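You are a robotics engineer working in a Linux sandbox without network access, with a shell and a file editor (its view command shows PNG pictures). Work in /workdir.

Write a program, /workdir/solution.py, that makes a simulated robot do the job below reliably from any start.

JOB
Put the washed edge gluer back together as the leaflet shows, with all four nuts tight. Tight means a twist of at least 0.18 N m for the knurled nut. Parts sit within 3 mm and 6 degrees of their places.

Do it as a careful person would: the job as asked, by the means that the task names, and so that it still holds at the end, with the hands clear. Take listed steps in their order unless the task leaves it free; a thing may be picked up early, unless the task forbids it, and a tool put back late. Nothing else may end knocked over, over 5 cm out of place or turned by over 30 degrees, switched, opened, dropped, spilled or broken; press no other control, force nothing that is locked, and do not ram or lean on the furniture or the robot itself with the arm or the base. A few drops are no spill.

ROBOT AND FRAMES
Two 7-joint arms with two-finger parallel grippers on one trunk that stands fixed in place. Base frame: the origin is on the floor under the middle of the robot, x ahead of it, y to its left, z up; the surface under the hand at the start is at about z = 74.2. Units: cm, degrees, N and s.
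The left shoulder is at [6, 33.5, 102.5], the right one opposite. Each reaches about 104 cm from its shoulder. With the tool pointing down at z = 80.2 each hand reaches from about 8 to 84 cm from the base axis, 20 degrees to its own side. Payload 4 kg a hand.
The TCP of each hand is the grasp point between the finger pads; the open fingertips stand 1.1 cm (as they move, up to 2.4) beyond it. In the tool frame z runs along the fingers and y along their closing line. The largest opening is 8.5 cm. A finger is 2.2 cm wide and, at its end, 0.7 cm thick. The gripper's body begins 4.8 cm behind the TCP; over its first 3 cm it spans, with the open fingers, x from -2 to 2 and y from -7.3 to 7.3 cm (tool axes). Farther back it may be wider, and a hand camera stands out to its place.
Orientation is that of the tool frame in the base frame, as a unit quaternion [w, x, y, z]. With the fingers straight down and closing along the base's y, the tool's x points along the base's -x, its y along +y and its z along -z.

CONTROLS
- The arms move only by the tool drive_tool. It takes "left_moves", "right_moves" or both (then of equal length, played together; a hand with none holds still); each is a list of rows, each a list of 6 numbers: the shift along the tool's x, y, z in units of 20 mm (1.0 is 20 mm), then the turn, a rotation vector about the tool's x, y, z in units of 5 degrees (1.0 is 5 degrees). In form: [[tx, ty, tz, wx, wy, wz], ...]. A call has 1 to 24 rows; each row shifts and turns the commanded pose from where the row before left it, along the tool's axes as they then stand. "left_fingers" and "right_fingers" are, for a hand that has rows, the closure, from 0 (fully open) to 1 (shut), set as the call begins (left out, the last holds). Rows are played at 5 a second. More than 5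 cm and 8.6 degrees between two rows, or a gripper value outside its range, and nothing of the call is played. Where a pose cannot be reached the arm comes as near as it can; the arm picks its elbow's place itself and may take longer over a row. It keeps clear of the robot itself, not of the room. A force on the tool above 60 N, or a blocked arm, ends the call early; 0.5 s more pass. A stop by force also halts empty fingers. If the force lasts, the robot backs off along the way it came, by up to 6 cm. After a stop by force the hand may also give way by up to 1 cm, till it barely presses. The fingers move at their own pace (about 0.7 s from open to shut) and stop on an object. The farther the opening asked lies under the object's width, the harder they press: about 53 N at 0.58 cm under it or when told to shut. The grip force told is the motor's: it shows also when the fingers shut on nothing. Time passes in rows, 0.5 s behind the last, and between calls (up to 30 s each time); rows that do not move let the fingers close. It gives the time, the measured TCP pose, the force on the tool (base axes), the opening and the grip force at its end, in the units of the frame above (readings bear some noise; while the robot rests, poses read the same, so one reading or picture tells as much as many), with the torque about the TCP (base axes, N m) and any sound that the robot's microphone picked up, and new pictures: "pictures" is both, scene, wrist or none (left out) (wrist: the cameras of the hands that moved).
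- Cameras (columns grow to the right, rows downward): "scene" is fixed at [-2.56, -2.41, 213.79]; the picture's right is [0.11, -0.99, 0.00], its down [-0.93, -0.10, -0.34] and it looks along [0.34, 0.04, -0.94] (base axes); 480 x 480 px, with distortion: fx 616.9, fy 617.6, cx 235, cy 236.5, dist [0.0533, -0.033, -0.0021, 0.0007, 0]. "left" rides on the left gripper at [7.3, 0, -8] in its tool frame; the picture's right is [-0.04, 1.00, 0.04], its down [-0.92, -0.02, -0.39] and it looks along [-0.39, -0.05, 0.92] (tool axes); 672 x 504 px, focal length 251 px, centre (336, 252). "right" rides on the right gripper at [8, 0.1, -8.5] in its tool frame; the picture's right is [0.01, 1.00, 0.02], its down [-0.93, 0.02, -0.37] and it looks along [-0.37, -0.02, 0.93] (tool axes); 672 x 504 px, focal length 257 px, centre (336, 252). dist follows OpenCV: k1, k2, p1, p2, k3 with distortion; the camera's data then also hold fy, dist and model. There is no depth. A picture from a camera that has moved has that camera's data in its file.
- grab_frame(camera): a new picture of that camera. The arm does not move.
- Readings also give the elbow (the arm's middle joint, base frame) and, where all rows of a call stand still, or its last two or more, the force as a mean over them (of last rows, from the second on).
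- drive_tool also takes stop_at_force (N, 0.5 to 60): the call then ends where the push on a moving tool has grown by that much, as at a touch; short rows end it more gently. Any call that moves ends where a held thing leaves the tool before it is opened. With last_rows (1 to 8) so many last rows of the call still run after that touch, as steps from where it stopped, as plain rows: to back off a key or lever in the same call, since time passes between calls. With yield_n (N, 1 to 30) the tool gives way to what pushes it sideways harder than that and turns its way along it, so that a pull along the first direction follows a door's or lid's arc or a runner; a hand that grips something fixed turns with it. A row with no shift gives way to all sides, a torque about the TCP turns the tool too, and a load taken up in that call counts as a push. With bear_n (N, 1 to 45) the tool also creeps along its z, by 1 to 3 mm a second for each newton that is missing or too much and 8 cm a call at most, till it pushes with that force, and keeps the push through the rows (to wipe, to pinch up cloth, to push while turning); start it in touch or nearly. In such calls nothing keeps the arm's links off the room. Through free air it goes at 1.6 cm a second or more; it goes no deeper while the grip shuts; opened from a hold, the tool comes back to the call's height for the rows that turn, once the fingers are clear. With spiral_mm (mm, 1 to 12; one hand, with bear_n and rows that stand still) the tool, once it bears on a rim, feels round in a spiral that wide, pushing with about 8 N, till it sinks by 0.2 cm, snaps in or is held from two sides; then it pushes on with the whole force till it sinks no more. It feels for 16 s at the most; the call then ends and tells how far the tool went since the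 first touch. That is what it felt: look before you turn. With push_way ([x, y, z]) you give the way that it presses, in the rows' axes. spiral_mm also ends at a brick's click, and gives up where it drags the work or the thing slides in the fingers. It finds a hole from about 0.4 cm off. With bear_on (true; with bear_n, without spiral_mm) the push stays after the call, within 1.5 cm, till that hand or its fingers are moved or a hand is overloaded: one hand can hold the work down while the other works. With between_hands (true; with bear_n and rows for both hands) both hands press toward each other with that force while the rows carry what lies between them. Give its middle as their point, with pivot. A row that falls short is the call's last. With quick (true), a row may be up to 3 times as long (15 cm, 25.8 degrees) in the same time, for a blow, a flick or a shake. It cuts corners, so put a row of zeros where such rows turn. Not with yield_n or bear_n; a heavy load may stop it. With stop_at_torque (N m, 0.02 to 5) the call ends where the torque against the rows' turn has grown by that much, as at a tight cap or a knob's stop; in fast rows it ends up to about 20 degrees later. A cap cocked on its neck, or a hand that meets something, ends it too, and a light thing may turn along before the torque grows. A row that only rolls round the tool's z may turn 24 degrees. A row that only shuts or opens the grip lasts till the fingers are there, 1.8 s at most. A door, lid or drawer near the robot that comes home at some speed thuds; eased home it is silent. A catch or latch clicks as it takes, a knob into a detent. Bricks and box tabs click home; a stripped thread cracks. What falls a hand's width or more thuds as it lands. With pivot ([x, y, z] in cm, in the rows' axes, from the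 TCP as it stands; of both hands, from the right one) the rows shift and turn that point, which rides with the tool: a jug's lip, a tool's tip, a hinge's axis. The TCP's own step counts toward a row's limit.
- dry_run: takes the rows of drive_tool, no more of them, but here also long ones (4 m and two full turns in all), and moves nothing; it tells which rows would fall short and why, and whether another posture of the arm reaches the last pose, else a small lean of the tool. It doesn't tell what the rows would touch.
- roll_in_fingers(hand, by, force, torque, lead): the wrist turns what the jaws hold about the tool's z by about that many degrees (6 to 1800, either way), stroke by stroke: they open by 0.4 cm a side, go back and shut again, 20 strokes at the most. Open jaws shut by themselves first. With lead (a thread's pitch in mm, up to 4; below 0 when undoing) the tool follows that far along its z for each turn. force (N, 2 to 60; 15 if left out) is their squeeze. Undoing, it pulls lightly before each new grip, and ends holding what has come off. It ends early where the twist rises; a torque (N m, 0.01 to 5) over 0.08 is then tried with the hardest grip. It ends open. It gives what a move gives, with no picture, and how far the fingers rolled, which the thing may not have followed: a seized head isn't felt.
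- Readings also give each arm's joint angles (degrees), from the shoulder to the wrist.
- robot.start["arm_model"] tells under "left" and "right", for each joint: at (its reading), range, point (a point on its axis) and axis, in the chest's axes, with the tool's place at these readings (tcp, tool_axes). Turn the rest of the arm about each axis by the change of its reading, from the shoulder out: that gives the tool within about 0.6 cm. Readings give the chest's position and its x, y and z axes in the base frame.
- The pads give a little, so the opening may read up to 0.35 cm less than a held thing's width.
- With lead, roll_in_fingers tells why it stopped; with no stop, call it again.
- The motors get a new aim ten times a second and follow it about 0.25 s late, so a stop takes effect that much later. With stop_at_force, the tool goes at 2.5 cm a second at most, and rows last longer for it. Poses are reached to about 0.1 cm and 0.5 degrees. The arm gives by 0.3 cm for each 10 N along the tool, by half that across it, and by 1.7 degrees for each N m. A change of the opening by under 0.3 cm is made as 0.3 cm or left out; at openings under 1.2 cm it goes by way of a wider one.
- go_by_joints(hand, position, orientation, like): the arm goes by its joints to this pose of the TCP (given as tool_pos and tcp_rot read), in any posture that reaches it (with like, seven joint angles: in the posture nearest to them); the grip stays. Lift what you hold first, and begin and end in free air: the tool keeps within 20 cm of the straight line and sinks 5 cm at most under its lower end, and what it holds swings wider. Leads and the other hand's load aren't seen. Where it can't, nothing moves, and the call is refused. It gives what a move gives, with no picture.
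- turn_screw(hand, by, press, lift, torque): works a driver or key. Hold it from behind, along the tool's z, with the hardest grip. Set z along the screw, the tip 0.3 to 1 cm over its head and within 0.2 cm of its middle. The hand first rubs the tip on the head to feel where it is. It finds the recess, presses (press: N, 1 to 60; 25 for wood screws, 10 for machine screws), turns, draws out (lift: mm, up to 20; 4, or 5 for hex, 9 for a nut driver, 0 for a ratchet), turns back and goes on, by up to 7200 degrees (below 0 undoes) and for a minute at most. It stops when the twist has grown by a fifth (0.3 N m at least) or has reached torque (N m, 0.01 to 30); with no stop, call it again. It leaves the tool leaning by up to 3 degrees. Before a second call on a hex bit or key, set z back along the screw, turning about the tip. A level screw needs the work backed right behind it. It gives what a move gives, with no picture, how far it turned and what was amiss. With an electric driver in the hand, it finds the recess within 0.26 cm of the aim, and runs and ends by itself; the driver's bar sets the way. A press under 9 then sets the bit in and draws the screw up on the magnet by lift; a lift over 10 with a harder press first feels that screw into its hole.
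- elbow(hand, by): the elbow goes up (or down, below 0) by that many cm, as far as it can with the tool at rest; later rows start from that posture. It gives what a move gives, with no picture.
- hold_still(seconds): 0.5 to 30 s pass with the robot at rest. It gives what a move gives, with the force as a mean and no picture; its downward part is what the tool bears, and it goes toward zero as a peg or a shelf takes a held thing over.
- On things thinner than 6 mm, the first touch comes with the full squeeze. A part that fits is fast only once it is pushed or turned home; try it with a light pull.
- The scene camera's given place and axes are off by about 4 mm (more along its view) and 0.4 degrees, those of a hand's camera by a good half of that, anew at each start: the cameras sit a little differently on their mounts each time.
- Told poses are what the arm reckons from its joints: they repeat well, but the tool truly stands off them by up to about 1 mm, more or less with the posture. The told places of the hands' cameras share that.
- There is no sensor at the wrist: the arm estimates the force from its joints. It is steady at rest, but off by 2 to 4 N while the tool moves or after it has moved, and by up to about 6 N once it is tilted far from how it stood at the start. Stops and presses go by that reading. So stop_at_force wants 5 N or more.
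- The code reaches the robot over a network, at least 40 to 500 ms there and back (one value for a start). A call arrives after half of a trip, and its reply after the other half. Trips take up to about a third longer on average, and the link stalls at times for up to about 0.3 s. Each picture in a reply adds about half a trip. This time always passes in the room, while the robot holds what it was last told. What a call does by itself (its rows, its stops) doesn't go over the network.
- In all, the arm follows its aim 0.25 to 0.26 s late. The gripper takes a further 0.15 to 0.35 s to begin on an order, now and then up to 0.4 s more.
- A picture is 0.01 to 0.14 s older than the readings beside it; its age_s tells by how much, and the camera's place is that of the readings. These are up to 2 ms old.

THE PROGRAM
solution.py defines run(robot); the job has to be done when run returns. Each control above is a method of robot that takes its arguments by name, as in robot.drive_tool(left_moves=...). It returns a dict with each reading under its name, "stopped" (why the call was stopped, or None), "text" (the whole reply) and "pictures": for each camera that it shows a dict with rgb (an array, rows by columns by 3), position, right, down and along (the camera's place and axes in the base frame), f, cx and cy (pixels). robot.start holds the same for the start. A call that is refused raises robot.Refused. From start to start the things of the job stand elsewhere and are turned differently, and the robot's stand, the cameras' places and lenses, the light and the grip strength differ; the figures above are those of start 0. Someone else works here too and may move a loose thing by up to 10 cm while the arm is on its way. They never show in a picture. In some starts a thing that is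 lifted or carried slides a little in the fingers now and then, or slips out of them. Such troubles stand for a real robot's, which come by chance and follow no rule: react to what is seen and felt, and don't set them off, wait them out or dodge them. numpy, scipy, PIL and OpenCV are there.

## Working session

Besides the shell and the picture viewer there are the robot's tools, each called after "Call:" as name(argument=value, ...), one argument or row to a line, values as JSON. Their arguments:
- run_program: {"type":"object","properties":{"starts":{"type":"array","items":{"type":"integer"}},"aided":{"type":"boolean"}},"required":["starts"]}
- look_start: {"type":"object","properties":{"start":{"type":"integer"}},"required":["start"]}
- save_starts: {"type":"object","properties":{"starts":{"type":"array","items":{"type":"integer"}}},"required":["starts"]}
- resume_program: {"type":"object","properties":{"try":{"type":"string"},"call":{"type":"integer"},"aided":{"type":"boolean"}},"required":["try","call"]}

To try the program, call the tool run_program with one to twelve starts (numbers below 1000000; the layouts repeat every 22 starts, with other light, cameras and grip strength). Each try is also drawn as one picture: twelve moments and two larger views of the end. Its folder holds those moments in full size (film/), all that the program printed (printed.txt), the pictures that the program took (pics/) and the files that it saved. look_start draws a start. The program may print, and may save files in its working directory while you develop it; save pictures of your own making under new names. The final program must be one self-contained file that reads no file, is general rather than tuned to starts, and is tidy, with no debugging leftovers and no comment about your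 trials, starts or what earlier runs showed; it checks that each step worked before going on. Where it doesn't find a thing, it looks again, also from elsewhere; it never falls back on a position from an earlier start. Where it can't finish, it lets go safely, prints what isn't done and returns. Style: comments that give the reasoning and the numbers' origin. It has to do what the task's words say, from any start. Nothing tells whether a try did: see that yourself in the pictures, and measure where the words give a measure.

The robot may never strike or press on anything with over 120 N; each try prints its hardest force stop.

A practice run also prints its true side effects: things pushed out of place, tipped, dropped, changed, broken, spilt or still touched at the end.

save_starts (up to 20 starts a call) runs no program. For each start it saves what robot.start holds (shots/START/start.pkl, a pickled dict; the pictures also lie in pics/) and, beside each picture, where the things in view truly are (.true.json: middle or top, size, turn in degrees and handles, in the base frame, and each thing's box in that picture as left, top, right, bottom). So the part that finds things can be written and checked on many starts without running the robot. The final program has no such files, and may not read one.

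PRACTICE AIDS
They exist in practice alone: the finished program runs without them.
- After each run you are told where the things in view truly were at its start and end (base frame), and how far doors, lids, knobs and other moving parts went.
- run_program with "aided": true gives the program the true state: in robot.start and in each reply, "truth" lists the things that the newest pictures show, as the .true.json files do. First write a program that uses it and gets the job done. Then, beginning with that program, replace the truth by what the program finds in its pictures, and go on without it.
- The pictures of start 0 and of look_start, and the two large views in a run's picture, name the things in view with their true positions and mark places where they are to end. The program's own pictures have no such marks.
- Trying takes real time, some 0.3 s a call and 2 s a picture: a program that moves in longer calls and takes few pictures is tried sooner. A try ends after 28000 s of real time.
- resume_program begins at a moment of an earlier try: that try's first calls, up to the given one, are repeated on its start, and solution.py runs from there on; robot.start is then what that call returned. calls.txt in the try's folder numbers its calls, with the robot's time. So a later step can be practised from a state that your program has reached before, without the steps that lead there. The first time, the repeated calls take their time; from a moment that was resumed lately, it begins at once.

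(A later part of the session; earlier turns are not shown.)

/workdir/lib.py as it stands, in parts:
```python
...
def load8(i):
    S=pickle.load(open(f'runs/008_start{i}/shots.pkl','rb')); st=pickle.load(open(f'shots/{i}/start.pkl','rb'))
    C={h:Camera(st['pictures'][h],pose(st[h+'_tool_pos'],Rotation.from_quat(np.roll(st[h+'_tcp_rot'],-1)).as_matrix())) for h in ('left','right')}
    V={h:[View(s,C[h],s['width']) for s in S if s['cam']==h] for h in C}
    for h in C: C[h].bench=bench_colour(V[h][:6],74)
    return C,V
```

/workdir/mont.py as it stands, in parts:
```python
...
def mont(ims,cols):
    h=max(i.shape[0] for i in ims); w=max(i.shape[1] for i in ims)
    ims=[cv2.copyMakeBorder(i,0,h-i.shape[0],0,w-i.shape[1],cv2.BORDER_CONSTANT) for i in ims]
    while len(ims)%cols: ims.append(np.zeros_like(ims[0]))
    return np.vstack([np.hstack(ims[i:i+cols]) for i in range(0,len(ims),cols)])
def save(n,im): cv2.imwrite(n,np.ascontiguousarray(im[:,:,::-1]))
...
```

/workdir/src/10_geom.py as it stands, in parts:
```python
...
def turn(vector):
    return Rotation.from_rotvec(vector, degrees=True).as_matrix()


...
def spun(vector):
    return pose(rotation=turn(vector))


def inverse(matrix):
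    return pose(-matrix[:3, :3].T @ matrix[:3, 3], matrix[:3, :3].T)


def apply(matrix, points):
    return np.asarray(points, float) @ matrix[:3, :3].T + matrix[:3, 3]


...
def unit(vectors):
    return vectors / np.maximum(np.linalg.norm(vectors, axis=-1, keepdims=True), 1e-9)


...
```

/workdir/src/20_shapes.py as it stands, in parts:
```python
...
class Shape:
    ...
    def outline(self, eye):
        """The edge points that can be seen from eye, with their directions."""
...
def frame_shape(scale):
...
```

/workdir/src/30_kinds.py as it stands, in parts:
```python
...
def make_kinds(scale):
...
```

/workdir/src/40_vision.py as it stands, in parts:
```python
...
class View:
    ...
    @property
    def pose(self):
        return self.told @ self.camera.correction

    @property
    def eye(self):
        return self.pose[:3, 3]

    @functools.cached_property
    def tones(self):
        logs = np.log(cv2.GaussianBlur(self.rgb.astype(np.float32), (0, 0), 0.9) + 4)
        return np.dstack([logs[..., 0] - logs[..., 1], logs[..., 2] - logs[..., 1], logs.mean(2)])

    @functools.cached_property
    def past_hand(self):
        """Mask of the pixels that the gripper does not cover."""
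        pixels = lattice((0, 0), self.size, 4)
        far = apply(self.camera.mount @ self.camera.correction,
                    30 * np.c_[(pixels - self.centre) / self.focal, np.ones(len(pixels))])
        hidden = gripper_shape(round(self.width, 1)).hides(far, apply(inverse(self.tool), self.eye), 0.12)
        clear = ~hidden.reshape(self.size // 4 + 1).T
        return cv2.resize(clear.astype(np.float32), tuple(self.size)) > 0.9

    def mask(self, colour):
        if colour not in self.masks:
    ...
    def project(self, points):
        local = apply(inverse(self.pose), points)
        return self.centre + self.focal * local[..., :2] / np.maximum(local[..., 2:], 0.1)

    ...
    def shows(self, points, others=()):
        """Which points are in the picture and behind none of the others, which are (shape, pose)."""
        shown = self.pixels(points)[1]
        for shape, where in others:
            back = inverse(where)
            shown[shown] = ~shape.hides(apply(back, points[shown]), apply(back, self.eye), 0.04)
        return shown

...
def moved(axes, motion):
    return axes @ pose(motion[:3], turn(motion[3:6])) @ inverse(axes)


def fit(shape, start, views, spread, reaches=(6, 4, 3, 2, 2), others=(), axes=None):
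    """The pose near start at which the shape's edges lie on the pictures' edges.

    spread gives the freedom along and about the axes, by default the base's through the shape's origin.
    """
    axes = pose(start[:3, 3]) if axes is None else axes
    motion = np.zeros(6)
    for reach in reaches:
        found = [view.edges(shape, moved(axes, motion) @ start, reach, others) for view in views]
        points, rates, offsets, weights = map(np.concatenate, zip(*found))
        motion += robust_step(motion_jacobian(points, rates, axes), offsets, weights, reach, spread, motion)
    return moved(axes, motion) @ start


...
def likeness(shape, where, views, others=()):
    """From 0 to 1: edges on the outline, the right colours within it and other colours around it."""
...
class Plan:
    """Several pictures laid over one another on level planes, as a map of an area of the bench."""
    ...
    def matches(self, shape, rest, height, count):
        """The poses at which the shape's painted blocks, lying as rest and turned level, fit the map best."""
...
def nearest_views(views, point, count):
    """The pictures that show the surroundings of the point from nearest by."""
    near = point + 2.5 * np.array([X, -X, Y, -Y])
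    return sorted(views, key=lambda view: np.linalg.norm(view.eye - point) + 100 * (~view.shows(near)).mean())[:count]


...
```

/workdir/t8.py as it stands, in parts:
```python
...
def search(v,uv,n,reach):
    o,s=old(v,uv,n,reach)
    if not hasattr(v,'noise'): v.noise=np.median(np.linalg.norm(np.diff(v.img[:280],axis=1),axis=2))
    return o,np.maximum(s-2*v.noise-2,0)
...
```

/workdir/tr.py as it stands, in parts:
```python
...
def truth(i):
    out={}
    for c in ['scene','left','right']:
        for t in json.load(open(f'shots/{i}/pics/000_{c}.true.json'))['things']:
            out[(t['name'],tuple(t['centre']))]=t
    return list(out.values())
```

```bash
cd /workdir && cat src/50_arm.py lib.py tr.py mont.py t9.py solution.py
```

```text
# ----------------------------------------------------------------------------------------------
# The arms
# ----------------------------------------------------------------------------------------------
def tool_down(position, camera_side, lean=0.0):
    """Tool pose with the fingers down and the hand camera toward the heading camera_side.

    A positive lean tips the fingers toward the camera's side, which lifts the camera.
    """
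    return pose(position, turn(camera_side * Z) @ turn(180 * X) @ turn(lean * Y))


class Kinematics:
    """One arm's joints, kept in the elbow-up posture (third joint at 0), clear of the room."""

    def __init__(self, model, chest):
        self.at, self.limits = np.array(model["at"]), np.array(model["range"])
        self.points = apply(chest, model["point"])
        self.axes = unit(np.array(model["axis"]) @ chest[:3, :3].T)
        self.tool = chest @ pose(model["tcp"], turn(turn_vector(np.transpose(model["tool_axes"]))))
        self.shoulder = self.points[1]
        self.wrist = apply(inverse(self.tool), self.points[5])

    def forward(self, joints):
        """The tool's pose and its Jacobian (cm and degrees for each degree of a joint)."""
        moved, points, axes = np.eye(4), [], []
        for point, axis, rotation in zip(self.points, self.axes, turn(self.axes * (joints - self.at)[:, None])):
            points.append(apply(moved, point))
            axes.append(moved[:3, :3] @ axis)
            moved = moved @ pose(point - rotation @ point, rotation)
        tool = moved @ self.tool
        return tool, np.c_[np.radians(np.cross(axes, tool[:3, 3] - points)), axes].T

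    def stretch(self, tool):
        """Distance from shoulder to wrist; the elbow's range allows 24.3 to 73.5 cm."""
        return np.linalg.norm(apply(tool, self.wrist) - self.shoulder)

    def solve(self, tool):
        """Joint angles for the pose, or None if it is out of reach or close to a joint's end."""
        if not 25.3 < self.stretch(tool) < 72.7:
            return None
        out = heading(apply(tool, self.wrist) - self.shoulder)
        joints = np.array([out * self.axes[0, 2], 40, 0, 80, 0, 60, 0])
        now, jacobian = self.forward(joints)
        joints[6] = turn_vector(tool[:3, :3] @ now[:3, :3].T) @ jacobian[3:, 6]
        free = [0, 1, 3, 4, 5, 6]
        for _ in range(25):
            now, jacobian = self.forward(joints)
            error = np.r_[tool[:3, 3] - now[:3, 3], turn_vector(tool[:3, :3] @ now[:3, :3].T)]
            if np.abs(error).max() < 0.01:
                joints = wrap(joints)
                margin = np.minimum(joints - self.limits[:, 0], self.limits[:, 1] - joints)
                return joints if margin.min() > 2 and margin[6] > 8 else None
            step = np.linalg.lstsq(jacobian[:, free], error, rcond=None)[0]
            joints[free] += step * min(1, 20 / np.abs(step).max())
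        return None


import glob,pickle,time,sys
from mont import mont,save
for _f in sorted(glob.glob('/workdir/src/[1-8]*.py')): exec(compile(open(_f).read(),_f,'exec'))
from tr import truth
np.set_printoptions(suppress=True,linewidth=200)
SC=np.array([1.017,1.013,1.022,0.992,1.024,0.989,1.026,1.017,0.979,1.009,1.001,1.043,1.052,0.981,0.976,0.985,0.994,1.031,1.014,1.006,0.985,1.006])*.947
def overlay(sh,T,v,size=(500,400),margin=12,others=()):
    P,_=sh.outline(apply(inverse(T),v.eye)); W=apply(T,P); uv=v.project(W); ok=v.shows(W,others)
    lo=np.maximum(uv.min(0)-margin,0);hi=np.minimum(uv.max(0)+margin,v.size)
    k=min(size[0]/(hi-lo)[0],size[1]/(hi-lo)[1])
    im=cv2.warpAffine(v.rgb,np.array([[k,0,-k*lo[0]],[0,k,-k*lo[1]]]),size,flags=cv2.INTER_CUBIC)
    for p in (uv[ok]-lo)*k: cv2.circle(im,(int(p[0]*16),int(p[1]*16)),12,(255,0,255),-1,cv2.LINE_AA,4)
    return im
def load8(i):
    S=pickle.load(open(f'runs/008_start{i}/shots.pkl','rb')); st=pickle.load(open(f'shots/{i}/start.pkl','rb'))
    C={h:Camera(st['pictures'][h],pose(st[h+'_tool_pos'],Rotation.from_quat(np.roll(st[h+'_tcp_rot'],-1)).as_matrix())) for h in ('left','right')}
    V={h:[View(s,C[h],s['width']) for s in S if s['cam']==h] for h in C}
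    for h in C: C[h].bench=bench_colour(V[h][:6],74)
    return C,V
import json,glob,pickle,numpy as np
def truth(i):
    out={}
    for c in ['scene','left','right']:
        for t in json.load(open(f'shots/{i}/pics/000_{c}.true.json'))['things']:
            out[(t['name'],tuple(t['centre']))]=t
    return list(out.values())
import sys,pickle,cv2,numpy as np
def mont(ims,cols):
    h=max(i.shape[0] for i in ims); w=max(i.shape[1] for i in ims)
    ims=[cv2.copyMakeBorder(i,0,h-i.shape[0],0,w-i.shape[1],cv2.BORDER_CONSTANT) for i in ims]
    while len(ims)%cols: ims.append(np.zeros_like(ims[0]))
    return np.vstack([np.hstack(ims[i:i+cols]) for i in range(0,len(ims),cols)])
def save(n,im): cv2.imwrite(n,np.ascontiguousarray(im[:,:,::-1]))
def proj(s,P):
    d=np.atleast_2d(P)-s['position']; z=d@s['along']
    return np.c_[s['cx']+s['f']*(d@s['right'])/z, s['cy']+s['f']*(d@s['down'])/z]
def crop(s,P,w,h,k):
    u,v=proj(s,np.array(P,float))[0]
    M=np.array([[k,0,-k*(u-w/2)],[0,k,-k*(v-h/2)]],float)
    return cv2.warpAffine(s['rgb'],M,(int(w*k),int(h*k)),flags=cv2.INTER_CUBIC)
from lib import *
out={}
for i in range(11):
    C,V=load8(i); fr=[t for t in truth(i) if t['name']=='gluer frame'][0]; t0=time.time()
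    T0=pose((*fr['centre'][:2],(fr['foot_top_z'][0]+fr['foot_top_z'][1]+fr['centre'][2])/3-10.85*SC[i]/2),turn(fr['yaw']*Z))
    sv=V['left'][:6]+V['right'][:6]; sh=frame_shape(.96).paint('green',both(8.5),both(10.5),(1,1.4))
    m=Plan(sv,(22,-35),(85,35)).matches(sh,np.eye(4),74,1)[0]
    nv=nearest_views(sv,m[:3,3],5)
    c=[fit(sh,m@spun(a*Z),nv,[2,2,2,0,0,5],(8,6,4,3,2)) for a in (0,180)]; sup=[edge_support(sh,x,nv) for x in c]; T=c[int(np.argmax(sup))]
    print(i,(m-T0)[:3,3].round(1),np.round(sup,2),np.round(gap(T,T0),2),end=' ')
    for h in C:
        F,s=calibrate(C[h],V[h],T,.96); out[i,h]=(F,s,C[h].correction); sh=frame_shape(s)
        print('|',(F-T0)[:3,3].round(2),round(s/SC[i],4),C[h].correction[:3,3].round(2),[round(float(edge_support(sh,F@spun(a*Z),V[h][6:])),2) for a in (0,180)],end=' ')
    print(round(time.time()-t0))
pickle.dump(out,open('cal.pkl','wb'))
import itertools

import cv2
import numpy as np
from scipy import ndimage
from scipy.spatial.transform import Rotation

# ----------------------------------------------------------------------------------------------
# Poses: 4 x 4 matrices, lengths in cm, angles in degrees
# ----------------------------------------------------------------------------------------------
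X, Y, Z = np.eye(3)


def turn(vector):
    return Rotation.from_rotvec(vector, degrees=True).as_matrix()


def turn_vector(matrix):
    return Rotation.from_matrix(matrix).as_rotvec(degrees=True)


def pose(position=(0, 0, 0), rotation=np.eye(3)):
    matrix = np.eye(4)
    matrix[:3, :3], matrix[:3, 3] = rotation, position
    return matrix


def spun(vector):
    return pose(rotation=turn(vector))


def inverse(matrix):
    return pose(-matrix[:3, :3].T @ matrix[:3, 3], matrix[:3, :3].T)


def apply(matrix, points):
    return np.asarray(points, float) @ matrix[:3, :3].T + matrix[:3, 3]


def raised(matrix, height):
    return pose(height * Z) @ matrix


def unit(vectors):
    return vectors / np.maximum(np.linalg.norm(vectors, axis=-1, keepdims=True), 1e-9)


def wrap(angle):
    return (angle + 180) % 360 - 180


def heading(vector):
    return np.degrees(np.arctan2(vector[1], vector[0]))


def angle_between(a, b):
    return np.degrees(np.arccos(np.clip(unit(a) @ unit(b), -1, 1)))


def gap(a, b):
    """Distance and angle between two poses."""
    return np.linalg.norm(a[:3, 3] - b[:3, 3]), np.linalg.norm(turn_vector(a[:3, :3].T @ b[:3, :3]))


# ----------------------------------------------------------------------------------------------
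# The arms
# ----------------------------------------------------------------------------------------------
def tool_down(position, camera_side, lean=0.0):
    """Tool pose with the fingers down and the hand camera toward the heading camera_side.

    A positive lean tips the fingers toward the camera's side, which lifts the camera.
    """
    return pose(position, turn(camera_side * Z) @ turn(180 * X) @ turn(lean * Y))


class Kinematics:
    """One arm's joints, kept in the elbow-up posture (third joint at 0), clear of the room."""

    def __init__(self, model, chest):
        self.at, self.limits = np.array(model["at"]), np.array(model["range"])
        self.points = apply(chest, model["point"])
        self.axes = unit(np.array(model["axis"]) @ chest[:3, :3].T)
        self.tool = chest @ pose(model["tcp"], turn(turn_vector(np.transpose(model["tool_axes"]))))
        self.shoulder = self.points[1]
        self.wrist = apply(inverse(self.tool), self.points[5])

    def forward(self, joints):
        """The tool's pose and its Jacobian (cm and degrees for each degree of a joint)."""
        moved, points, axes = np.eye(4), [], []
        for point, axis, rotation in zip(self.points, self.axes, turn(self.axes * (joints - self.at)[:, None])):
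            points.append(apply(moved, point))
            axes.append(moved[:3, :3] @ axis)
            moved = moved @ pose(point - rotation @ point, rotation)
        tool = moved @ self.tool
        return tool, np.c_[np.radians(np.cross(axes, tool[:3, 3] - points)), axes].T

    def stretch(self, tool):
        """Distance from shoulder to wrist; the elbow's range allows 24.3 to 73.5 cm."""
        return np.linalg.norm(apply(tool, self.wrist) - self.shoulder)

    def solve(self, tool):
        """Joint angles for the pose, or None if it is out of reach or close to a joint's end."""
        if not 25.3 < self.stretch(tool) < 72.7:
            return None
        out = heading(apply(tool, self.wrist) - self.shoulder)
        joints = np.array([out * self.axes[0, 2], 40, 0, 80, 0, 60, 0])
        now, jacobian = self.forward(joints)
        joints[6] = turn_vector(tool[:3, :3] @ now[:3, :3].T) @ jacobian[3:, 6]
        free = [0, 1, 3, 4, 5, 6]
        for _ in range(25):
            now, jacobian = self.forward(joints)
            error = np.r_[tool[:3, 3] - now[:3, 3], turn_vector(tool[:3, :3] @ now[:3, :3].T)]
            if np.abs(error).max() < 0.01:
                joints = wrap(joints)
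                margin = np.minimum(joints - self.limits[:, 0], self.limits[:, 1] - joints)
                return joints if margin.min() > 2 and margin[6] > 8 else None
            step = np.linalg.lstsq(jacobian[:, free], error, rcond=None)[0]
            joints[free] += step * min(1, 20 / np.abs(step).max())
        return None


import pickle,time
def run(robot):
    st=robot.start; chest=pose(st['chest position'],np.transpose(st['chest axes']))
    K={h:Kinematics(st['arm_model'][h],chest) for h in ('left','right')}
    shots=[]; last=[st]; truth={}
    def cur(h): return pose(last[0][h+'_tool_pos'],Rotation.from_quat(np.roll(last[0][h+'_tcp_rot'],-1)).as_matrix())
    def go(h,T):
        q=K[h].solve(T)
        if q is None: return False
        try: last[0]=robot.go_by_joints(hand=h,position=T[:3,3].tolist(),orientation=np.roll(Rotation.from_matrix(T[:3,:3]).as_quat(),1).tolist(),like=q.tolist())
        except robot.Refused as e: print('refused',e); return False
        if last[0]['stopped'] or gap(T,cur(h))[0]>.2: print(h[0],T[:3,3].round(0),np.round(gap(T,cur(h)),2),last[0]['stopped'])
        return True
    def snap(h,tag):
        r=robot.grab_frame(camera=h); d=dict(r['pictures'][h],tag=tag,cam=h,tcp=(cur(h)[:3,3],cur(h)[:3,:3]),width=last[0][h+'_width'],truth=r['truth']); shots.append(d)
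        for t in r['truth']: truth[t['name']]=t
    go('left',tool_down((32,38,104),0))
    for h,sg in (('right',-1),('left',1)):
        for x,y in ((32,38),(47,38),(63,36),(62,12),(46,12),(30,12)):
            if go(h,tool_down((x,sg*y,103),0)): snap(h,'survey')
        F=np.array(truth['gluer frame']['centre']); out=F-K[h].shoulder; out[2]=0
        for side,lean in ((110,-10),(0,10),(-110,-10)):
            for back in range(0,16,2):
                a=heading(out)+side
                if go(h,tool_down(F+12*Z-back*unit(out)-turn(a*Z)@X*2,a,lean)): snap(h,'frame'); break
        if h=='right': go(h,tool_down((40,-38,104),-50))
    pickle.dump(shots,open('shots.pkl','wb'))
```

View /workdir/start0/pics/000_scene.png

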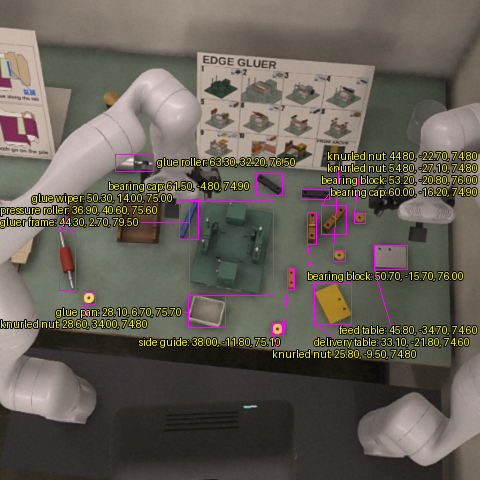

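```bash
cd /workdir && python -c "
from tr import *
for t in truth(0): print(t)
"; ls runs/008_start0 runs/008_start0/pics | head -60; ls v
```

```text
{'name': 'gluer frame', 'centre': [44.3, 2.7, 79.5], 'size': [16.4, 20.2, 10.5], 'yaw': -94.0, 'tilt': 0, 'foot_top_z': [74.2, 84.7], 'box': [494, 123, 672, 286]}
{'name': 'glue pan', 'centre': [28.1, 6.7, 75.7], 'size': [7.3, 5.6, 2.9], 'yaw': 82.0, 'tilt': 0, 'foot_top_z': [74.2, 77.1], 'box': [613, 30, 672, 104]}
{'name': 'glue roller', 'centre': [63.3, 32.2, 76.5], 'size': [15.9, 5.0, 5.0], 'yaw': 91.0, 'tilt': 37, 'foot_top_z': [72.7, 80.3]}
{'name': 'pressure roller', 'centre': [36.9, 40.6, 75.6], 'size': [14.5, 2.7, 2.7], 'yaw': 22.0, 'tilt': 0, 'foot_top_z': [74.2, 76.9]}
{'name': 'bearing block', 'centre': [53.2, -20.8, 76.0], 'size': [1.5, 6.7, 3.5], 'yaw': -126.0, 'tilt': 0, 'foot_top_z': [74.2, 77.8], 'box': [382, 243, 425, 290]}
{'name': 'bearing cap', 'centre': [61.5, -4.8, 74.9], 'size': [1.5, 6.7, 1.3], 'yaw': -31.0, 'tilt': 0, 'foot_top_z': [74.2, 75.6], 'box': [472, 296, 513, 325]}
{'name': 'bearing block', 'centre': [50.7, -15.7, 76.0], 'size': [1.5, 6.7, 3.5], 'yaw': 92.0, 'tilt': 0, 'foot_top_z': [74.2, 77.8], 'box': [428, 226, 452, 278]}
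{'name': 'bearing cap', 'centre': [60.0, -16.2, 74.9], 'size': [1.5, 6.7, 1.3], 'yaw': -178.0, 'tilt': 0, 'foot_top_z': [74.2, 75.6], 'box': [403, 295, 447, 308]}
{'name': 'glue wiper', 'centre': [50.3, 14.0, 75.0], 'size': [9.6, 1.5, 1.5], 'yaw': 165.0, 'tilt': 0, 'foot_top_z': [74.2, 75.8], 'box': [609, 217, 669, 280]}
{'name': 'feed table', 'centre': [45.8, -34.7, 74.6], 'size': [5.4, 7.3, 0.8], 'yaw': -178.0, 'tilt': 0, 'foot_top_z': [74.2, 75.0], 'box': [283, 195, 336, 233]}
{'name': 'delivery table', 'centre': [33.1, -21.8, 74.6], 'size': [5.4, 8.1, 0.8], 'yaw': 120.0, 'tilt': 0, 'foot_top_z': [74.2, 75.0], 'box': [375, 73, 441, 159]}
{'name': 'side guide', 'centre': [38.0, -11.8, 75.1], 'size': [1.3, 4.6, 1.7], 'yaw': 94.0, 'tilt': 0, 'foot_top_z': [74.2, 76.0], 'box': [471, 140, 493, 179]}
{'name': 'knurled nut', 'centre': [54.8, -27.1, 74.8], 'size': [2.5, 2.5, 1.2], 'yaw': 93.0, 'tilt': 0, 'foot_top_z': [74.2, 75.4], 'box': [352, 264, 368, 280]}
{'name': 'knurled nut', 'centre': [25.8, -9.5, 74.8], 'size': [2.5, 2.5, 1.2], 'yaw': 59.0, 'tilt': 0, 'foot_top_z': [74.2, 75.4], 'box': [510, 33, 537, 62]}
{'name': 'knurled nut', 'centre': [28.6, 34.0, 74.8], 'size': [2.5, 2.5, 1.2], 'yaw': -7.0, 'tilt': 0, 'foot_top_z': [74.2, 75.4]}
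{'name': 'knurled nut', 'centre': [44.8, -22.7, 74.8], 'size': [2.5, 2.5, 1.2], 'yaw': -150.0, 'tilt': 0, 'foot_top_z': [74.2, 75.4], 'box': [384, 200, 403, 219]}
runs/008_start0:
calls.txt
film
film.png
pics
printed.txt
shots.pkl
solution.py

runs/008_start0/pics:
000_left.json
000_left.png
000_right.json
000_right.png
000_scene.json
000_scene.png
005_right.json
005_right.png
007_right.json
007_right.png
010_right.json
010_right.png
012_right.json
012_right.png
015_right.json
015_right.png
017_right.json
017_right.png
020_right.json
020_right.png
023_right.json
023_right.png
026_right.json
026_right.png
030_left.json
030_left.png
032_left.json
032_left.png
035_left.json
035_left.png
037_left.json
037_left.png
040_left.json
040_left.png
042_left.json
042_left.png
045_left.json
045_left.png
048_left.json
048_left.png
051_left.json
051_left.png
a.png
b.png
leaf0.png
scenes0.png
scenes1.png
```

View /workdir/v/leaf0.png

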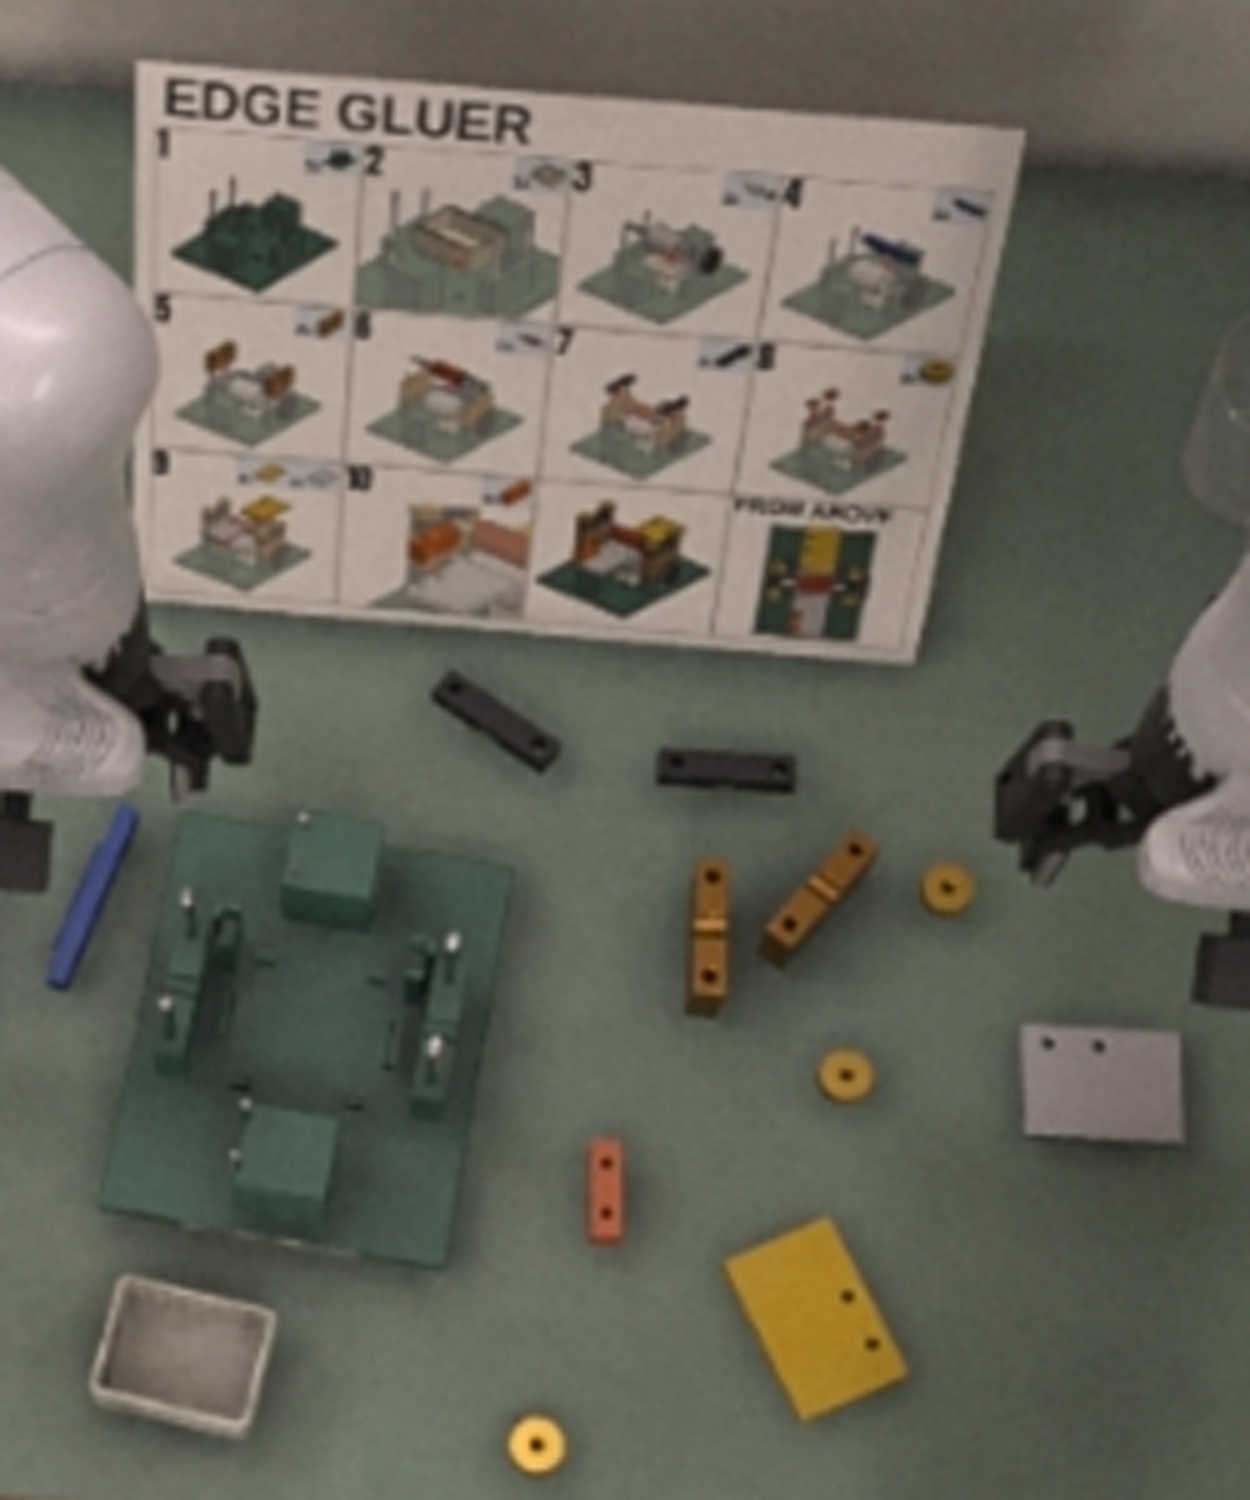

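```bash
cd /workdir && cat > t10.py <<'E'
from lib import *
cal=pickle.load(open('cal.pkl','rb'))
res={}
for i in map(int,sys.argv[1:]):
    C,V=load8(i); t0=time.time()
    for h in C: C[h].correction=cal[i,h][2]
    F,s,_=cal[i,'left']; s=(s+cal[i,'right'][1])/2; bench=F[2,3]
    views=V['left']+V['right']; plan=Plan(views,(18,-56),(88,54)); others=[(frame_shape(s),F)]
    print('start',i)
    for k in make_kinds(s):
        tr=[t for t in truth(i) if t['name']==k.name]
        ms=plan.matches(k.shape,np.eye(4),bench+k.size[2]/2,len(k.seats)+4)
        out=[]
        for m in ms:
            nv=nearest_views(views,m[:3,3],4)
            c=[]
            for a in (0,180):
                T=m@spun(a*Z)
                T=fit(k.shape,T,nv,[1,1,.5,0,5 if k.round_axis==0 else 0,0 if k.round_axis==2 else 6],others=others,axes=T)
                c.append((likeness(k.shape,T,nv,others),T))
            l,T=max(c,key=lambda c:c[0])
            d=min([np.linalg.norm(T[:2,3]-t['centre'][:2]) for t in tr]+[99])
            out.append(('*' if d<1.2 else '')+'%.2f'%l+('/%.2f'%min(x[0] for x in c) if d<1.2 else ''))
            res.setdefault((i,k.name),[]).append((l,T,d))
        print('  %-16s'%k.name,len(tr),' '.join(out))
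    print(round(time.time()-t0))
pickle.dump(res,open('det_%s.pkl'%sys.argv[1],'wb'))
E
(python t10.py 0 1 2 > o1.txt &  python t10.py 3 4 5 > o2.txt; wait); cat o1.txt o2.txt
```

```text
start 0
  glue pan         1 0.72 0.54 *0.54/0.54 0.30 0.29
  glue roller      1 *0.72/0.48 0.19 0.39 0.19 0.27
  glue wiper       1 *0.99/0.92
  bearing block    2 *0.86/0.86 0.38 0.43 *0.91/0.91 0.39 0.37
  pressure roller  1 *0.84/0.84 0.24
  bearing cap      2 *0.93/0.93 *0.91/0.91 0.52 0.58 0.56 0.61
  knurled nut      4 *0.88/0.88 *0.97/0.97 *0.92/0.92 *0.92/0.92 0.43 0.29 0.45 0.41
  delivery table   1 *0.95/0.90 0.30 0.27 0.33
  feed table       1 *0.98/0.92 0.70 0.39 0.19 0.26
  side guide       1 *0.98/0.98 0.37 0.37 0.40 0.39
21
start 1
  glue pan         1 0.74 *0.96/0.96 0.48 0.21 0.22
  glue roller      1 0.43 0.26 0.21 0.25 0.28
  glue wiper       1 *0.99/0.94 0.14 0.12 0.16 0.24
  bearing block    2 *0.95/0.95 *0.91/0.91 0.46 0.45 0.41 0.41
  pressure roller  1 *0.86/0.86 0.22 0.33 0.33
  bearing cap      2 *0.94/0.94 *0.92/0.92 0.29 0.42 0.40 0.21
  knurled nut      4 *0.95/0.95 *0.94/0.94 *0.92/0.92 *0.89/0.89 0.47 0.51 0.50 0.52
  delivery table   1 *0.70/0.68 0.32 0.40 0.23
  feed table       1 *0.94/0.88 0.71 0.21 0.40 0.49
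  side guide       1 *0.99/0.99 0.53 0.44 0.45 0.46
21
start 2
  glue pan         1 0.50 *0.55/0.55 0.45 0.37 0.42
  glue roller      1 0.31 0.18 0.21 0.14 0.17
  glue wiper       1 *0.96/0.85
  bearing block    2 *0.91/0.91 *0.96/0.96 0.36 0.50 0.41 0.47
  pressure roller  1 *0.43/0.42
  bearing cap      2 *0.94/0.94 *0.91/0.91 0.33 0.34 0.42 0.39
  knurled nut      4 *0.92/0.92 *0.89/0.89 *0.94/0.94 *0.92/0.92 0.31 0.50 0.15 0.44
  delivery table   1 *0.95/0.89 0.30 0.25
  feed table       1 *0.94/0.88 0.57 0.35 0.38 0.44
  side guide       1 *0.93/0.93 0.48 0.41 0.45 0.52
17
start 3
  glue pan         1 0.44 *0.98/0.98 0.25 0.34 0.61
  glue roller      1 *0.76/0.54 0.46 0.22 0.09 0.46
  glue wiper       1 *0.98/0.85
  bearing block    2 *0.91/0.91 *0.96/0.96 0.47 0.37 0.23 0.34
  pressure roller  1 0.35 0.26 0.36
  bearing cap      2 *0.90/0.90 *0.90/0.90 0.14 0.12 0.35 0.09
  knurled nut      4 *0.94/0.94 *0.91/0.91 *0.92/0.92 *0.91/0.91 0.50 0.46 0.51 0.53
  delivery table   1 *0.98/0.93 0.23 0.22
  feed table       1 *0.91/0.85 0.75 0.32 0.63 0.25
  side guide       1 *0.93/0.93 0.47 0.66 0.46 0.43
21
start 4
  glue pan         1 0.55 *0.93/0.93 0.58 0.37 0.62
  glue roller      1 0.28 *0.70/0.47 0.16 0.39 0.42
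  glue wiper       1 *0.93/0.86
  bearing block    2 *0.88/0.88 *0.83/0.83 0.32 0.46 0.33 0.35
  pressure roller  1 *0.86/0.86 0.28 0.28
  bearing cap      2 *0.92/0.92 *0.85/0.85 0.51 0.38 0.39 0.37
  knurled nut      4 *0.94/0.94 *0.91/0.91 *0.93/0.93 *0.83/0.83 0.53 0.43 0.37 0.27
  delivery table   1 *0.96/0.91
  feed table       1 *0.97/0.91 0.63 0.25 0.54 0.62
  side guide       1 *0.88/0.88 0.47 0.42 0.50 0.46
20
start 5
  glue pan         1 0.75 *0.95/0.95 0.41 0.29 0.38
  glue roller      1 *0.80/0.55 0.32 0.24 0.26 0.21
  glue wiper       1 *0.96/0.90
  bearing block    2 *0.88/0.88 *0.88/0.88 0.41 0.36 0.22 0.37
  pressure roller  1 *0.87/0.87
  bearing cap      2 *0.90/0.90 0.43 *0.91/0.91 0.41 0.36 0.39
  knurled nut      4 *0.91/0.91 *0.94/0.94 *0.93/0.93 0.52 0.52 0.40 0.40 0.39
  delivery table   1 *0.98/0.92 0.34 0.32 0.27
  feed table       1 *0.98/0.92 0.66 0.43 0.23 0.28
  side guide       1 *0.94/0.94 0.45 0.36 0.47 0.41
17
```

```bash
cd /workdir && cat > t11.py <<'E'
from lib import *
from mont import crop
cal=pickle.load(open('cal.pkl','rb'))
ims=[]
for i,name in [(0,'glue pan'),(2,'glue pan'),(1,'glue roller'),(2,'glue roller'),(2,'pressure roller'),(3,'pressure roller')]:
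    S=pickle.load(open(f'runs/008_start{i}/shots.pkl','rb'))
    t=[t for s in S for t in s['truth'] if t['name']==name][-1]; print(i,t, [x for x in truth(i) if x['name']==name])
    C,V=load8(i); views=V['left']+V['right']
    for v in nearest_views(views,np.array(t['centre']),2):
        u=v.project(np.array(t['centre'],float)); k=2
        ims.append(cv2.warpAffine(v.rgb,np.array([[k,0,-k*u[0]+175],[0,k,-k*u[1]+150]]),(350,300),flags=cv2.INTER_CUBIC))
save('v/c.png',mont(ims,4))
print([t for t in truth(5) if 'nut' in t['name']])
E
python t11.py
```

```text
0 {'name': 'glue pan', 'centre': [28.1, 6.7, 75.7], 'size': [7.3, 5.6, 2.9], 'yaw': 82.0, 'tilt': 0, 'foot_top_z': [74.2, 77.1]} [{'name': 'glue pan', 'centre': [28.1, 6.7, 75.7], 'size': [7.3, 5.6, 2.9], 'yaw': 82.0, 'tilt': 0, 'foot_top_z': [74.2, 77.1], 'box': [613, 30, 672, 104]}]
2 {'name': 'glue pan', 'centre': [34.6, 13.2, 75.8], 'size': [7.4, 5.6, 2.9], 'yaw': 67.0, 'tilt': 0, 'foot_top_z': [74.3, 77.2]} [{'name': 'glue pan', 'centre': [34.6, 13.2, 75.8], 'size': [7.4, 5.6, 2.9], 'yaw': 67.0, 'tilt': 0, 'foot_top_z': [74.3, 77.2], 'box': [480, 103, 558, 169]}]
1 {'name': 'glue roller', 'centre': [33.3, 0.1, 76.6], 'size': [15.8, 5.0, 5.0], 'yaw': 91.0, 'tilt': 0, 'foot_top_z': [74.1, 79.1]} [{'name': 'glue roller', 'centre': [33.3, 0.1, 76.6], 'size': [15.8, 5.0, 5.0], 'yaw': 91.0, 'tilt': 0, 'foot_top_z': [74.1, 79.1], 'box': [424, 0, 580, 26]}]
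2 {'name': 'glue roller', 'centre': [46.2, 24.9, 77.5], 'size': [16.0, 5.0, 5.0], 'yaw': -97.0, 'tilt': 6, 'foot_top_z': [74.8, 80.3]} [{'name': 'glue roller', 'centre': [46.2, 24.9, 77.5], 'size': [16.0, 5.0, 5.0], 'yaw': -97.0, 'tilt': 6, 'foot_top_z': [74.8, 80.3], 'box': [517, 201, 630, 243]}]
2 {'name': 'pressure roller', 'centre': [28.7, 33.3, 75.7], 'size': [14.5, 2.7, 2.7], 'yaw': 153.0, 'tilt': 0, 'foot_top_z': [74.3, 77.0]} [{'name': 'pressure roller', 'centre': [28.7, 33.3, 75.7], 'size': [14.5, 2.7, 2.7], 'yaw': 153.0, 'tilt': 0, 'foot_top_z': [74.3, 77.0], 'box': [628, 84, 672, 149]}]
3 {'name': 'pressure roller', 'centre': [68.0, 18.8, 76.2], 'size': [14.1, 2.6, 2.6], 'yaw': 136.0, 'tilt': 9, 'foot_top_z': [73.9, 78.6]} [{'name': 'pressure roller', 'centre': [68.0, 18.8, 76.2], 'size': [14.1, 2.6, 2.6], 'yaw': 136.0, 'tilt': 9, 'foot_top_z': [73.9, 78.6], 'box': [472, 311, 543, 349]}]
[{'name': 'knurled nut', 'centre': [36.2, 13.1, 74.8], 'size': [2.4, 2.4, 1.1], 'yaw': 120.0, 'tilt': 0, 'foot_top_z': [74.2, 75.4], 'box': [620, 101, 647, 123]}, {'name': 'knurled nut', 'centre': [53.7, 15.4, 74.8], 'size': [2.4, 2.4, 1.1], 'yaw': 121.0, 'tilt': 0, 'foot_top_z': [74.2, 75.4], 'box': [586, 226, 607, 242]}, {'name': 'knurled nut', 'centre': [36.5, 5.5, 74.8], 'size': [2.4, 2.4, 1.1], 'yaw': -27.0, 'tilt': 0, 'foot_top_z': [74.2, 75.4], 'box': [563, 105, 588, 126]}, {'name': 'knurled nut', 'centre': [42.5, -18.9, 74.8], 'size': [2.4, 2.4, 1.1], 'yaw': -100.0, 'tilt': 0, 'foot_top_z': [74.2, 75.4], 'box': [384, 156, 402, 173]}]
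```

View /workdir/v/c.png

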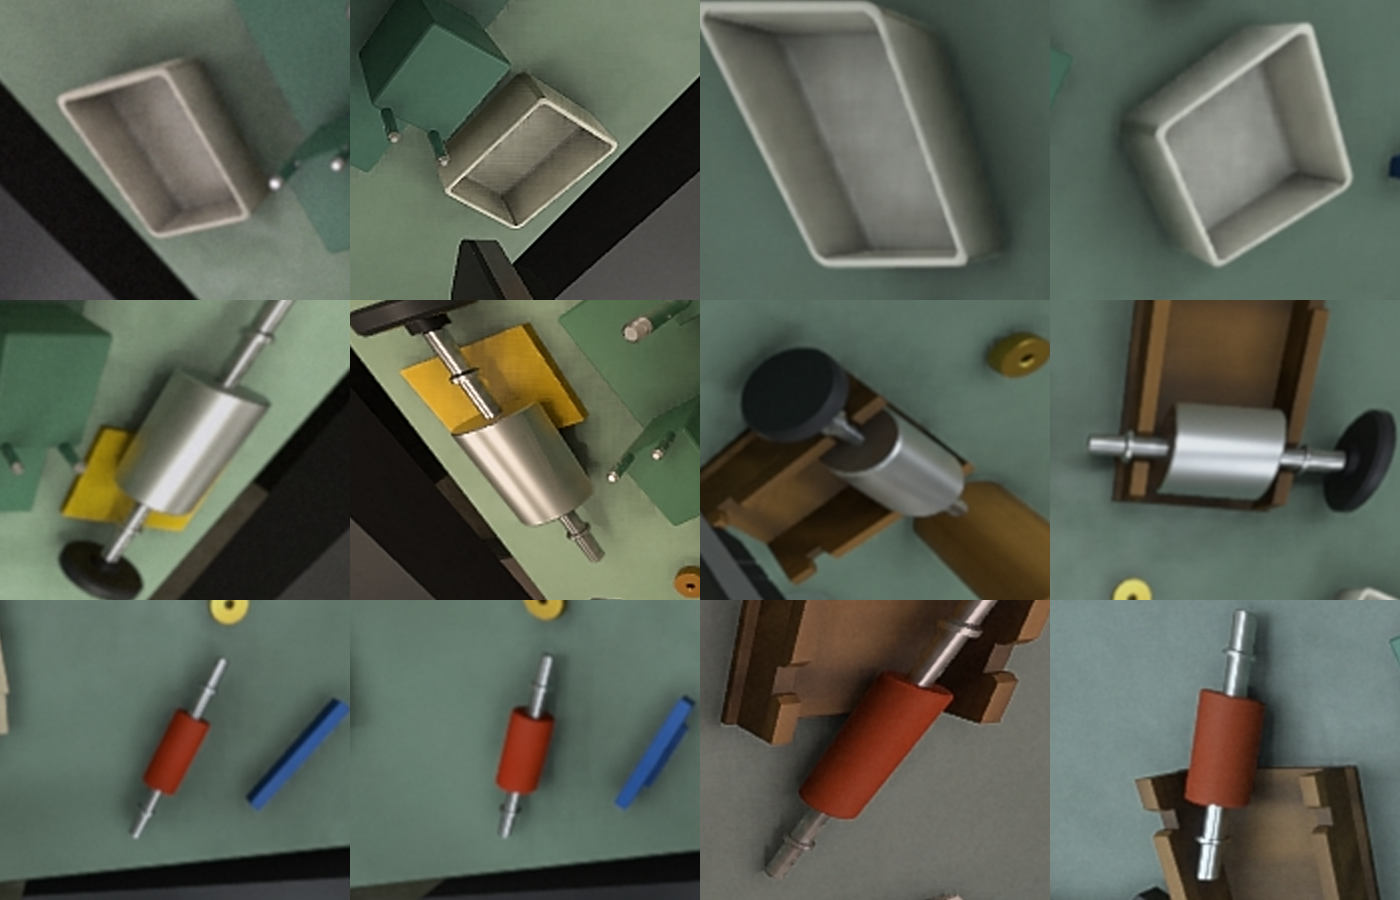

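```bash
cd /workdir && python - <<'E'
p='src/40_vision.py'; s=open(p).read()
s=s.replace('''    @functools.cached_property
    def past_hand(self):''','''    @functools.cached_property
    def edge_field(self):
        """Near each pixel, the way across the edges as a complex number with its angle doubled."""
        slope = sum(way * cv2.Sobel(self.channels, -1, *order, scale=1 / 8) for way, order in ((1, (1, 0)), (1j, (0, 1))))
        field = (slope ** 2).sum(2) / ((np.abs(slope) ** 2).sum(2) + (1.5 * self.grain) ** 2)
        return ndimage.gaussian_filter(field, 1.3)

    @functools.cached_property
    def past_hand(self):''')
s=s.replace('''def fit(shape, start,''','''def search(shape, start, views, spread, others=(), axes=None, count=2500):
    """A first guess for fit: the best of many poses scattered within spread of start."""
    axes = pose(start[:3, 3]) if axes is None else axes
    motions = np.random.default_rng(0).uniform(-1, 1, (count, 6)) * spread
    motions[0] = 0
    turns, scores = turn(motions[:, 3:]).transpose(0, 2, 1), np.zeros(count)
    for view in views:
        points, tangents = shape.outline(apply(inverse(start), view.eye))
        chosen = np.flatnonzero(view.shows(apply(start, points), others))[::1 + len(points) // 100]
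        pixels, ahead = (view.project(apply(axes, apply(inverse(axes) @ start, these[chosen]) @ turns + motions[:, None, :3]))
                         for these in (points, points + 0.01 * tangents))
        column, row = np.moveaxis(np.rint(np.clip(pixels, 0, view.size - 1)).astype(int), 2, 0)
        scores += (view.edge_field[row, column] * (unit(ahead - pixels) @ [1j, 1]) ** 2).real.sum(1)
    return moved(axes, motions[scores.argmax()]) @ start


def fit(shape, start,''')
open(p,'w').write(s)
E
cat > t10.py <<'E'
from lib import *
cal=pickle.load(open('cal.pkl','rb'))
names=sys.argv[1].split(',')
for i in map(int,sys.argv[2:]):
    res={}
    C,V=load8(i); t0=time.time()
    for h in C: C[h].correction=cal[i,h][2]
    F,s,_=cal[i,'left']; s=(s+cal[i,'right'][1])/2; bench=F[2,3]
    views=V['left']+V['right']; plan=Plan(views,(18,-56),(88,54)); others=[(frame_shape(s),F)]
    S=pickle.load(open(f'runs/008_start{i}/shots.pkl','rb')); TR=list({(t['name'],tuple(t['centre'])):t for x in S for t in x['truth']}.values())
    for k in make_kinds(s):
        if not any(n in k.name for n in names): continue
        tr=[t for t in TR if t['name']==k.name]
        ms=plan.matches(k.shape,np.eye(4),bench+k.size[2]/2+(.5 if k.round_axis==0 else 0),len(k.seats)+4)
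        out=[]
        for m in ms:
            nv=nearest_views(views,m[:3,3],4)
            c=[]
            for a in (0,180):
                T=m@spun(a*Z); r=k.round_axis
                T=search(k.shape,T,nv,[1.2,1.2,1.2 if r==0 else 0,0,12 if r==0 else 0,0 if r==2 else 25],others=others,axes=T)
                T=fit(k.shape,T,nv,[1,1,.5,0,5 if r==0 else 0,0 if r==2 else 6],(4,3,2,2),others=others,axes=T)
                c.append((likeness(k.shape,T,nv,others),T))
            l,T=max(c,key=lambda c:c[0])
            d=min([np.linalg.norm(T[:2,3]-t['centre'][:2]) for t in tr]+[99])
            out.append(('*' if d<1.2 else '')+'%.2f'%l+('/%.2f'%min(x[0] for x in c) if d<1.2 else ''))
            res.setdefault(k.name,[]).append((l,T,d))
        print(i,'  %-16s'%k.name,len(tr),' '.join(out))
    pickle.dump(res,open('det_%s.pkl'%i,'wb'))
E
(python t10.py pan,roller,nut,wiper 0 1 2 3 4 5 > o1.txt &  python t10.py pan,roller,nut,wiper 6 7 8 9 10 > o2.txt; wait); cat o1.txt o2.txt | sort -k2,3 -s
```

```text
0   glue pan         1 0.64 *0.51/0.51 0.56 0.31 0.31
1   glue pan         1 0.64 *0.96/0.96 0.40 0.21 0.22
2   glue pan         1 0.53 0.58 0.53 0.38 0.42
3   glue pan         1 0.57 *0.98/0.98 0.61 0.35 0.67
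4   glue pan         1 0.55 *0.93/0.93 0.58 0.30 0.62
5   glue pan         1 0.59 *0.95/0.94 0.43 0.29 0.40
6   glue pan         1 0.64 *0.97/0.97 0.75 0.13 0.60
7   glue pan         1 0.51 *0.95/0.95 0.47 0.28 0.35
8   glue pan         1 0.56 *0.98/0.98 0.25 0.19 0.62
9   glue pan         1 0.56 *0.98/0.98 0.56 0.34 0.34
10   glue pan         1 0.50 *0.94/0.93 0.64 0.43 0.39
0   glue roller      1 *0.71/0.44 0.38 0.39 0.18 0.39
1   glue roller      1 0.30 0.40 0.16 0.27 0.24
2   glue roller      1 0.33 0.19 0.22 0.24 0.20
3   glue roller      1 *0.76/0.55 0.25 0.42 0.41 0.44
4   glue roller      1 *0.70/0.50 0.55 0.32 0.36 0.20
5   glue roller      1 *0.80/0.53 0.33 0.29 0.23 0.26
6   glue roller      1 *0.79/0.56 0.39 0.37 0.35 0.37
7   glue roller      1 *0.77/0.69 0.29 0.51 0.00 0.30
8   glue roller      1 *0.75/0.56 0.18 0.17 0.33 0.38
9   glue roller      1 *0.73/0.62 0.47 0.20 0.19 0.47
10   glue roller      1 *0.76/0.50 0.25 0.18 0.35 0.24
0   glue wiper       1 *0.99/0.92
1   glue wiper       1 *0.99/0.94 0.30 0.22 0.17 0.37
2   glue wiper       1 *0.96/0.85
3   glue wiper       1 *0.98/0.85
4   glue wiper       1 *0.93/0.86
5   glue wiper       1 *0.96/0.90
6   glue wiper       1 *0.96/0.84
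7   glue wiper       1 *0.98/0.87
8   glue wiper       1 *0.99/0.92
9   glue wiper       1 *0.97/0.92 0.22 0.23 0.23 0.22
10   glue wiper       1 *0.96/0.95
0   knurled nut      4 *0.88/0.88 *0.97/0.97 *0.92/0.92 *0.92/0.92 0.46 0.40 0.45 0.43
1   knurled nut      4 *0.95/0.95 *0.94/0.94 *0.92/0.92 *0.89/0.89 0.47 0.54 0.49 0.53
2   knurled nut      4 *0.92/0.92 *0.89/0.89 *0.94/0.94 *0.91/0.91 0.14 0.50 0.12 0.44
3   knurled nut      4 *0.94/0.94 *0.91/0.91 *0.92/0.92 *0.91/0.91 0.52 0.52 0.50 0.50
4   knurled nut      4 *0.94/0.94 *0.91/0.91 *0.93/0.93 *0.83/0.83 0.54 0.44 0.42 0.00
5   knurled nut      4 *0.91/0.91 *0.94/0.94 *0.92/0.92 0.53 0.52 0.40 0.40 0.39
6   knurled nut      4 *0.94/0.94 *0.91/0.91 *0.92/0.92 *0.95/0.95 0.51 0.57 0.42 0.32
7   knurled nut      4 *0.91/0.91 *0.91/0.91 *0.94/0.94 *0.89/0.89 0.54 0.48 0.51 0.26
8   knurled nut      4 *0.95/0.95 *0.95/0.94 *0.96/0.96 *0.94/0.94 0.29 0.60 0.57 0.55
9   knurled nut      4 *0.97/0.97 *0.89/0.89 *0.94/0.94 *0.89/0.89 0.48 0.52 0.36 0.42
10   knurled nut      4 *0.95/0.94 *0.93/0.93 *0.94/0.94 *0.91/0.91 0.28 0.40 0.48 0.46
0   pressure roller  1 *0.84/0.81 0.25
1   pressure roller  1 *0.87/0.85 0.25 0.40 0.33
2   pressure roller  1 *0.47/0.47 *0.56/0.55
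3   pressure roller  1 0.38 0.23 0.10
4   pressure roller  1 *0.87/0.86 0.20 0.25 0.21
5   pressure roller  1 *0.87/0.81 0.28
6   pressure roller  1 *0.90/0.73 0.58 0.28
7   pressure roller  1 *0.84/0.82
8   pressure roller  1 *0.76/0.75
9   pressure roller  1 *0.77/0.76 0.35 0.13
10   pressure roller  1 0.35 0.55 *0.56/0.52 0.23 0.25
```

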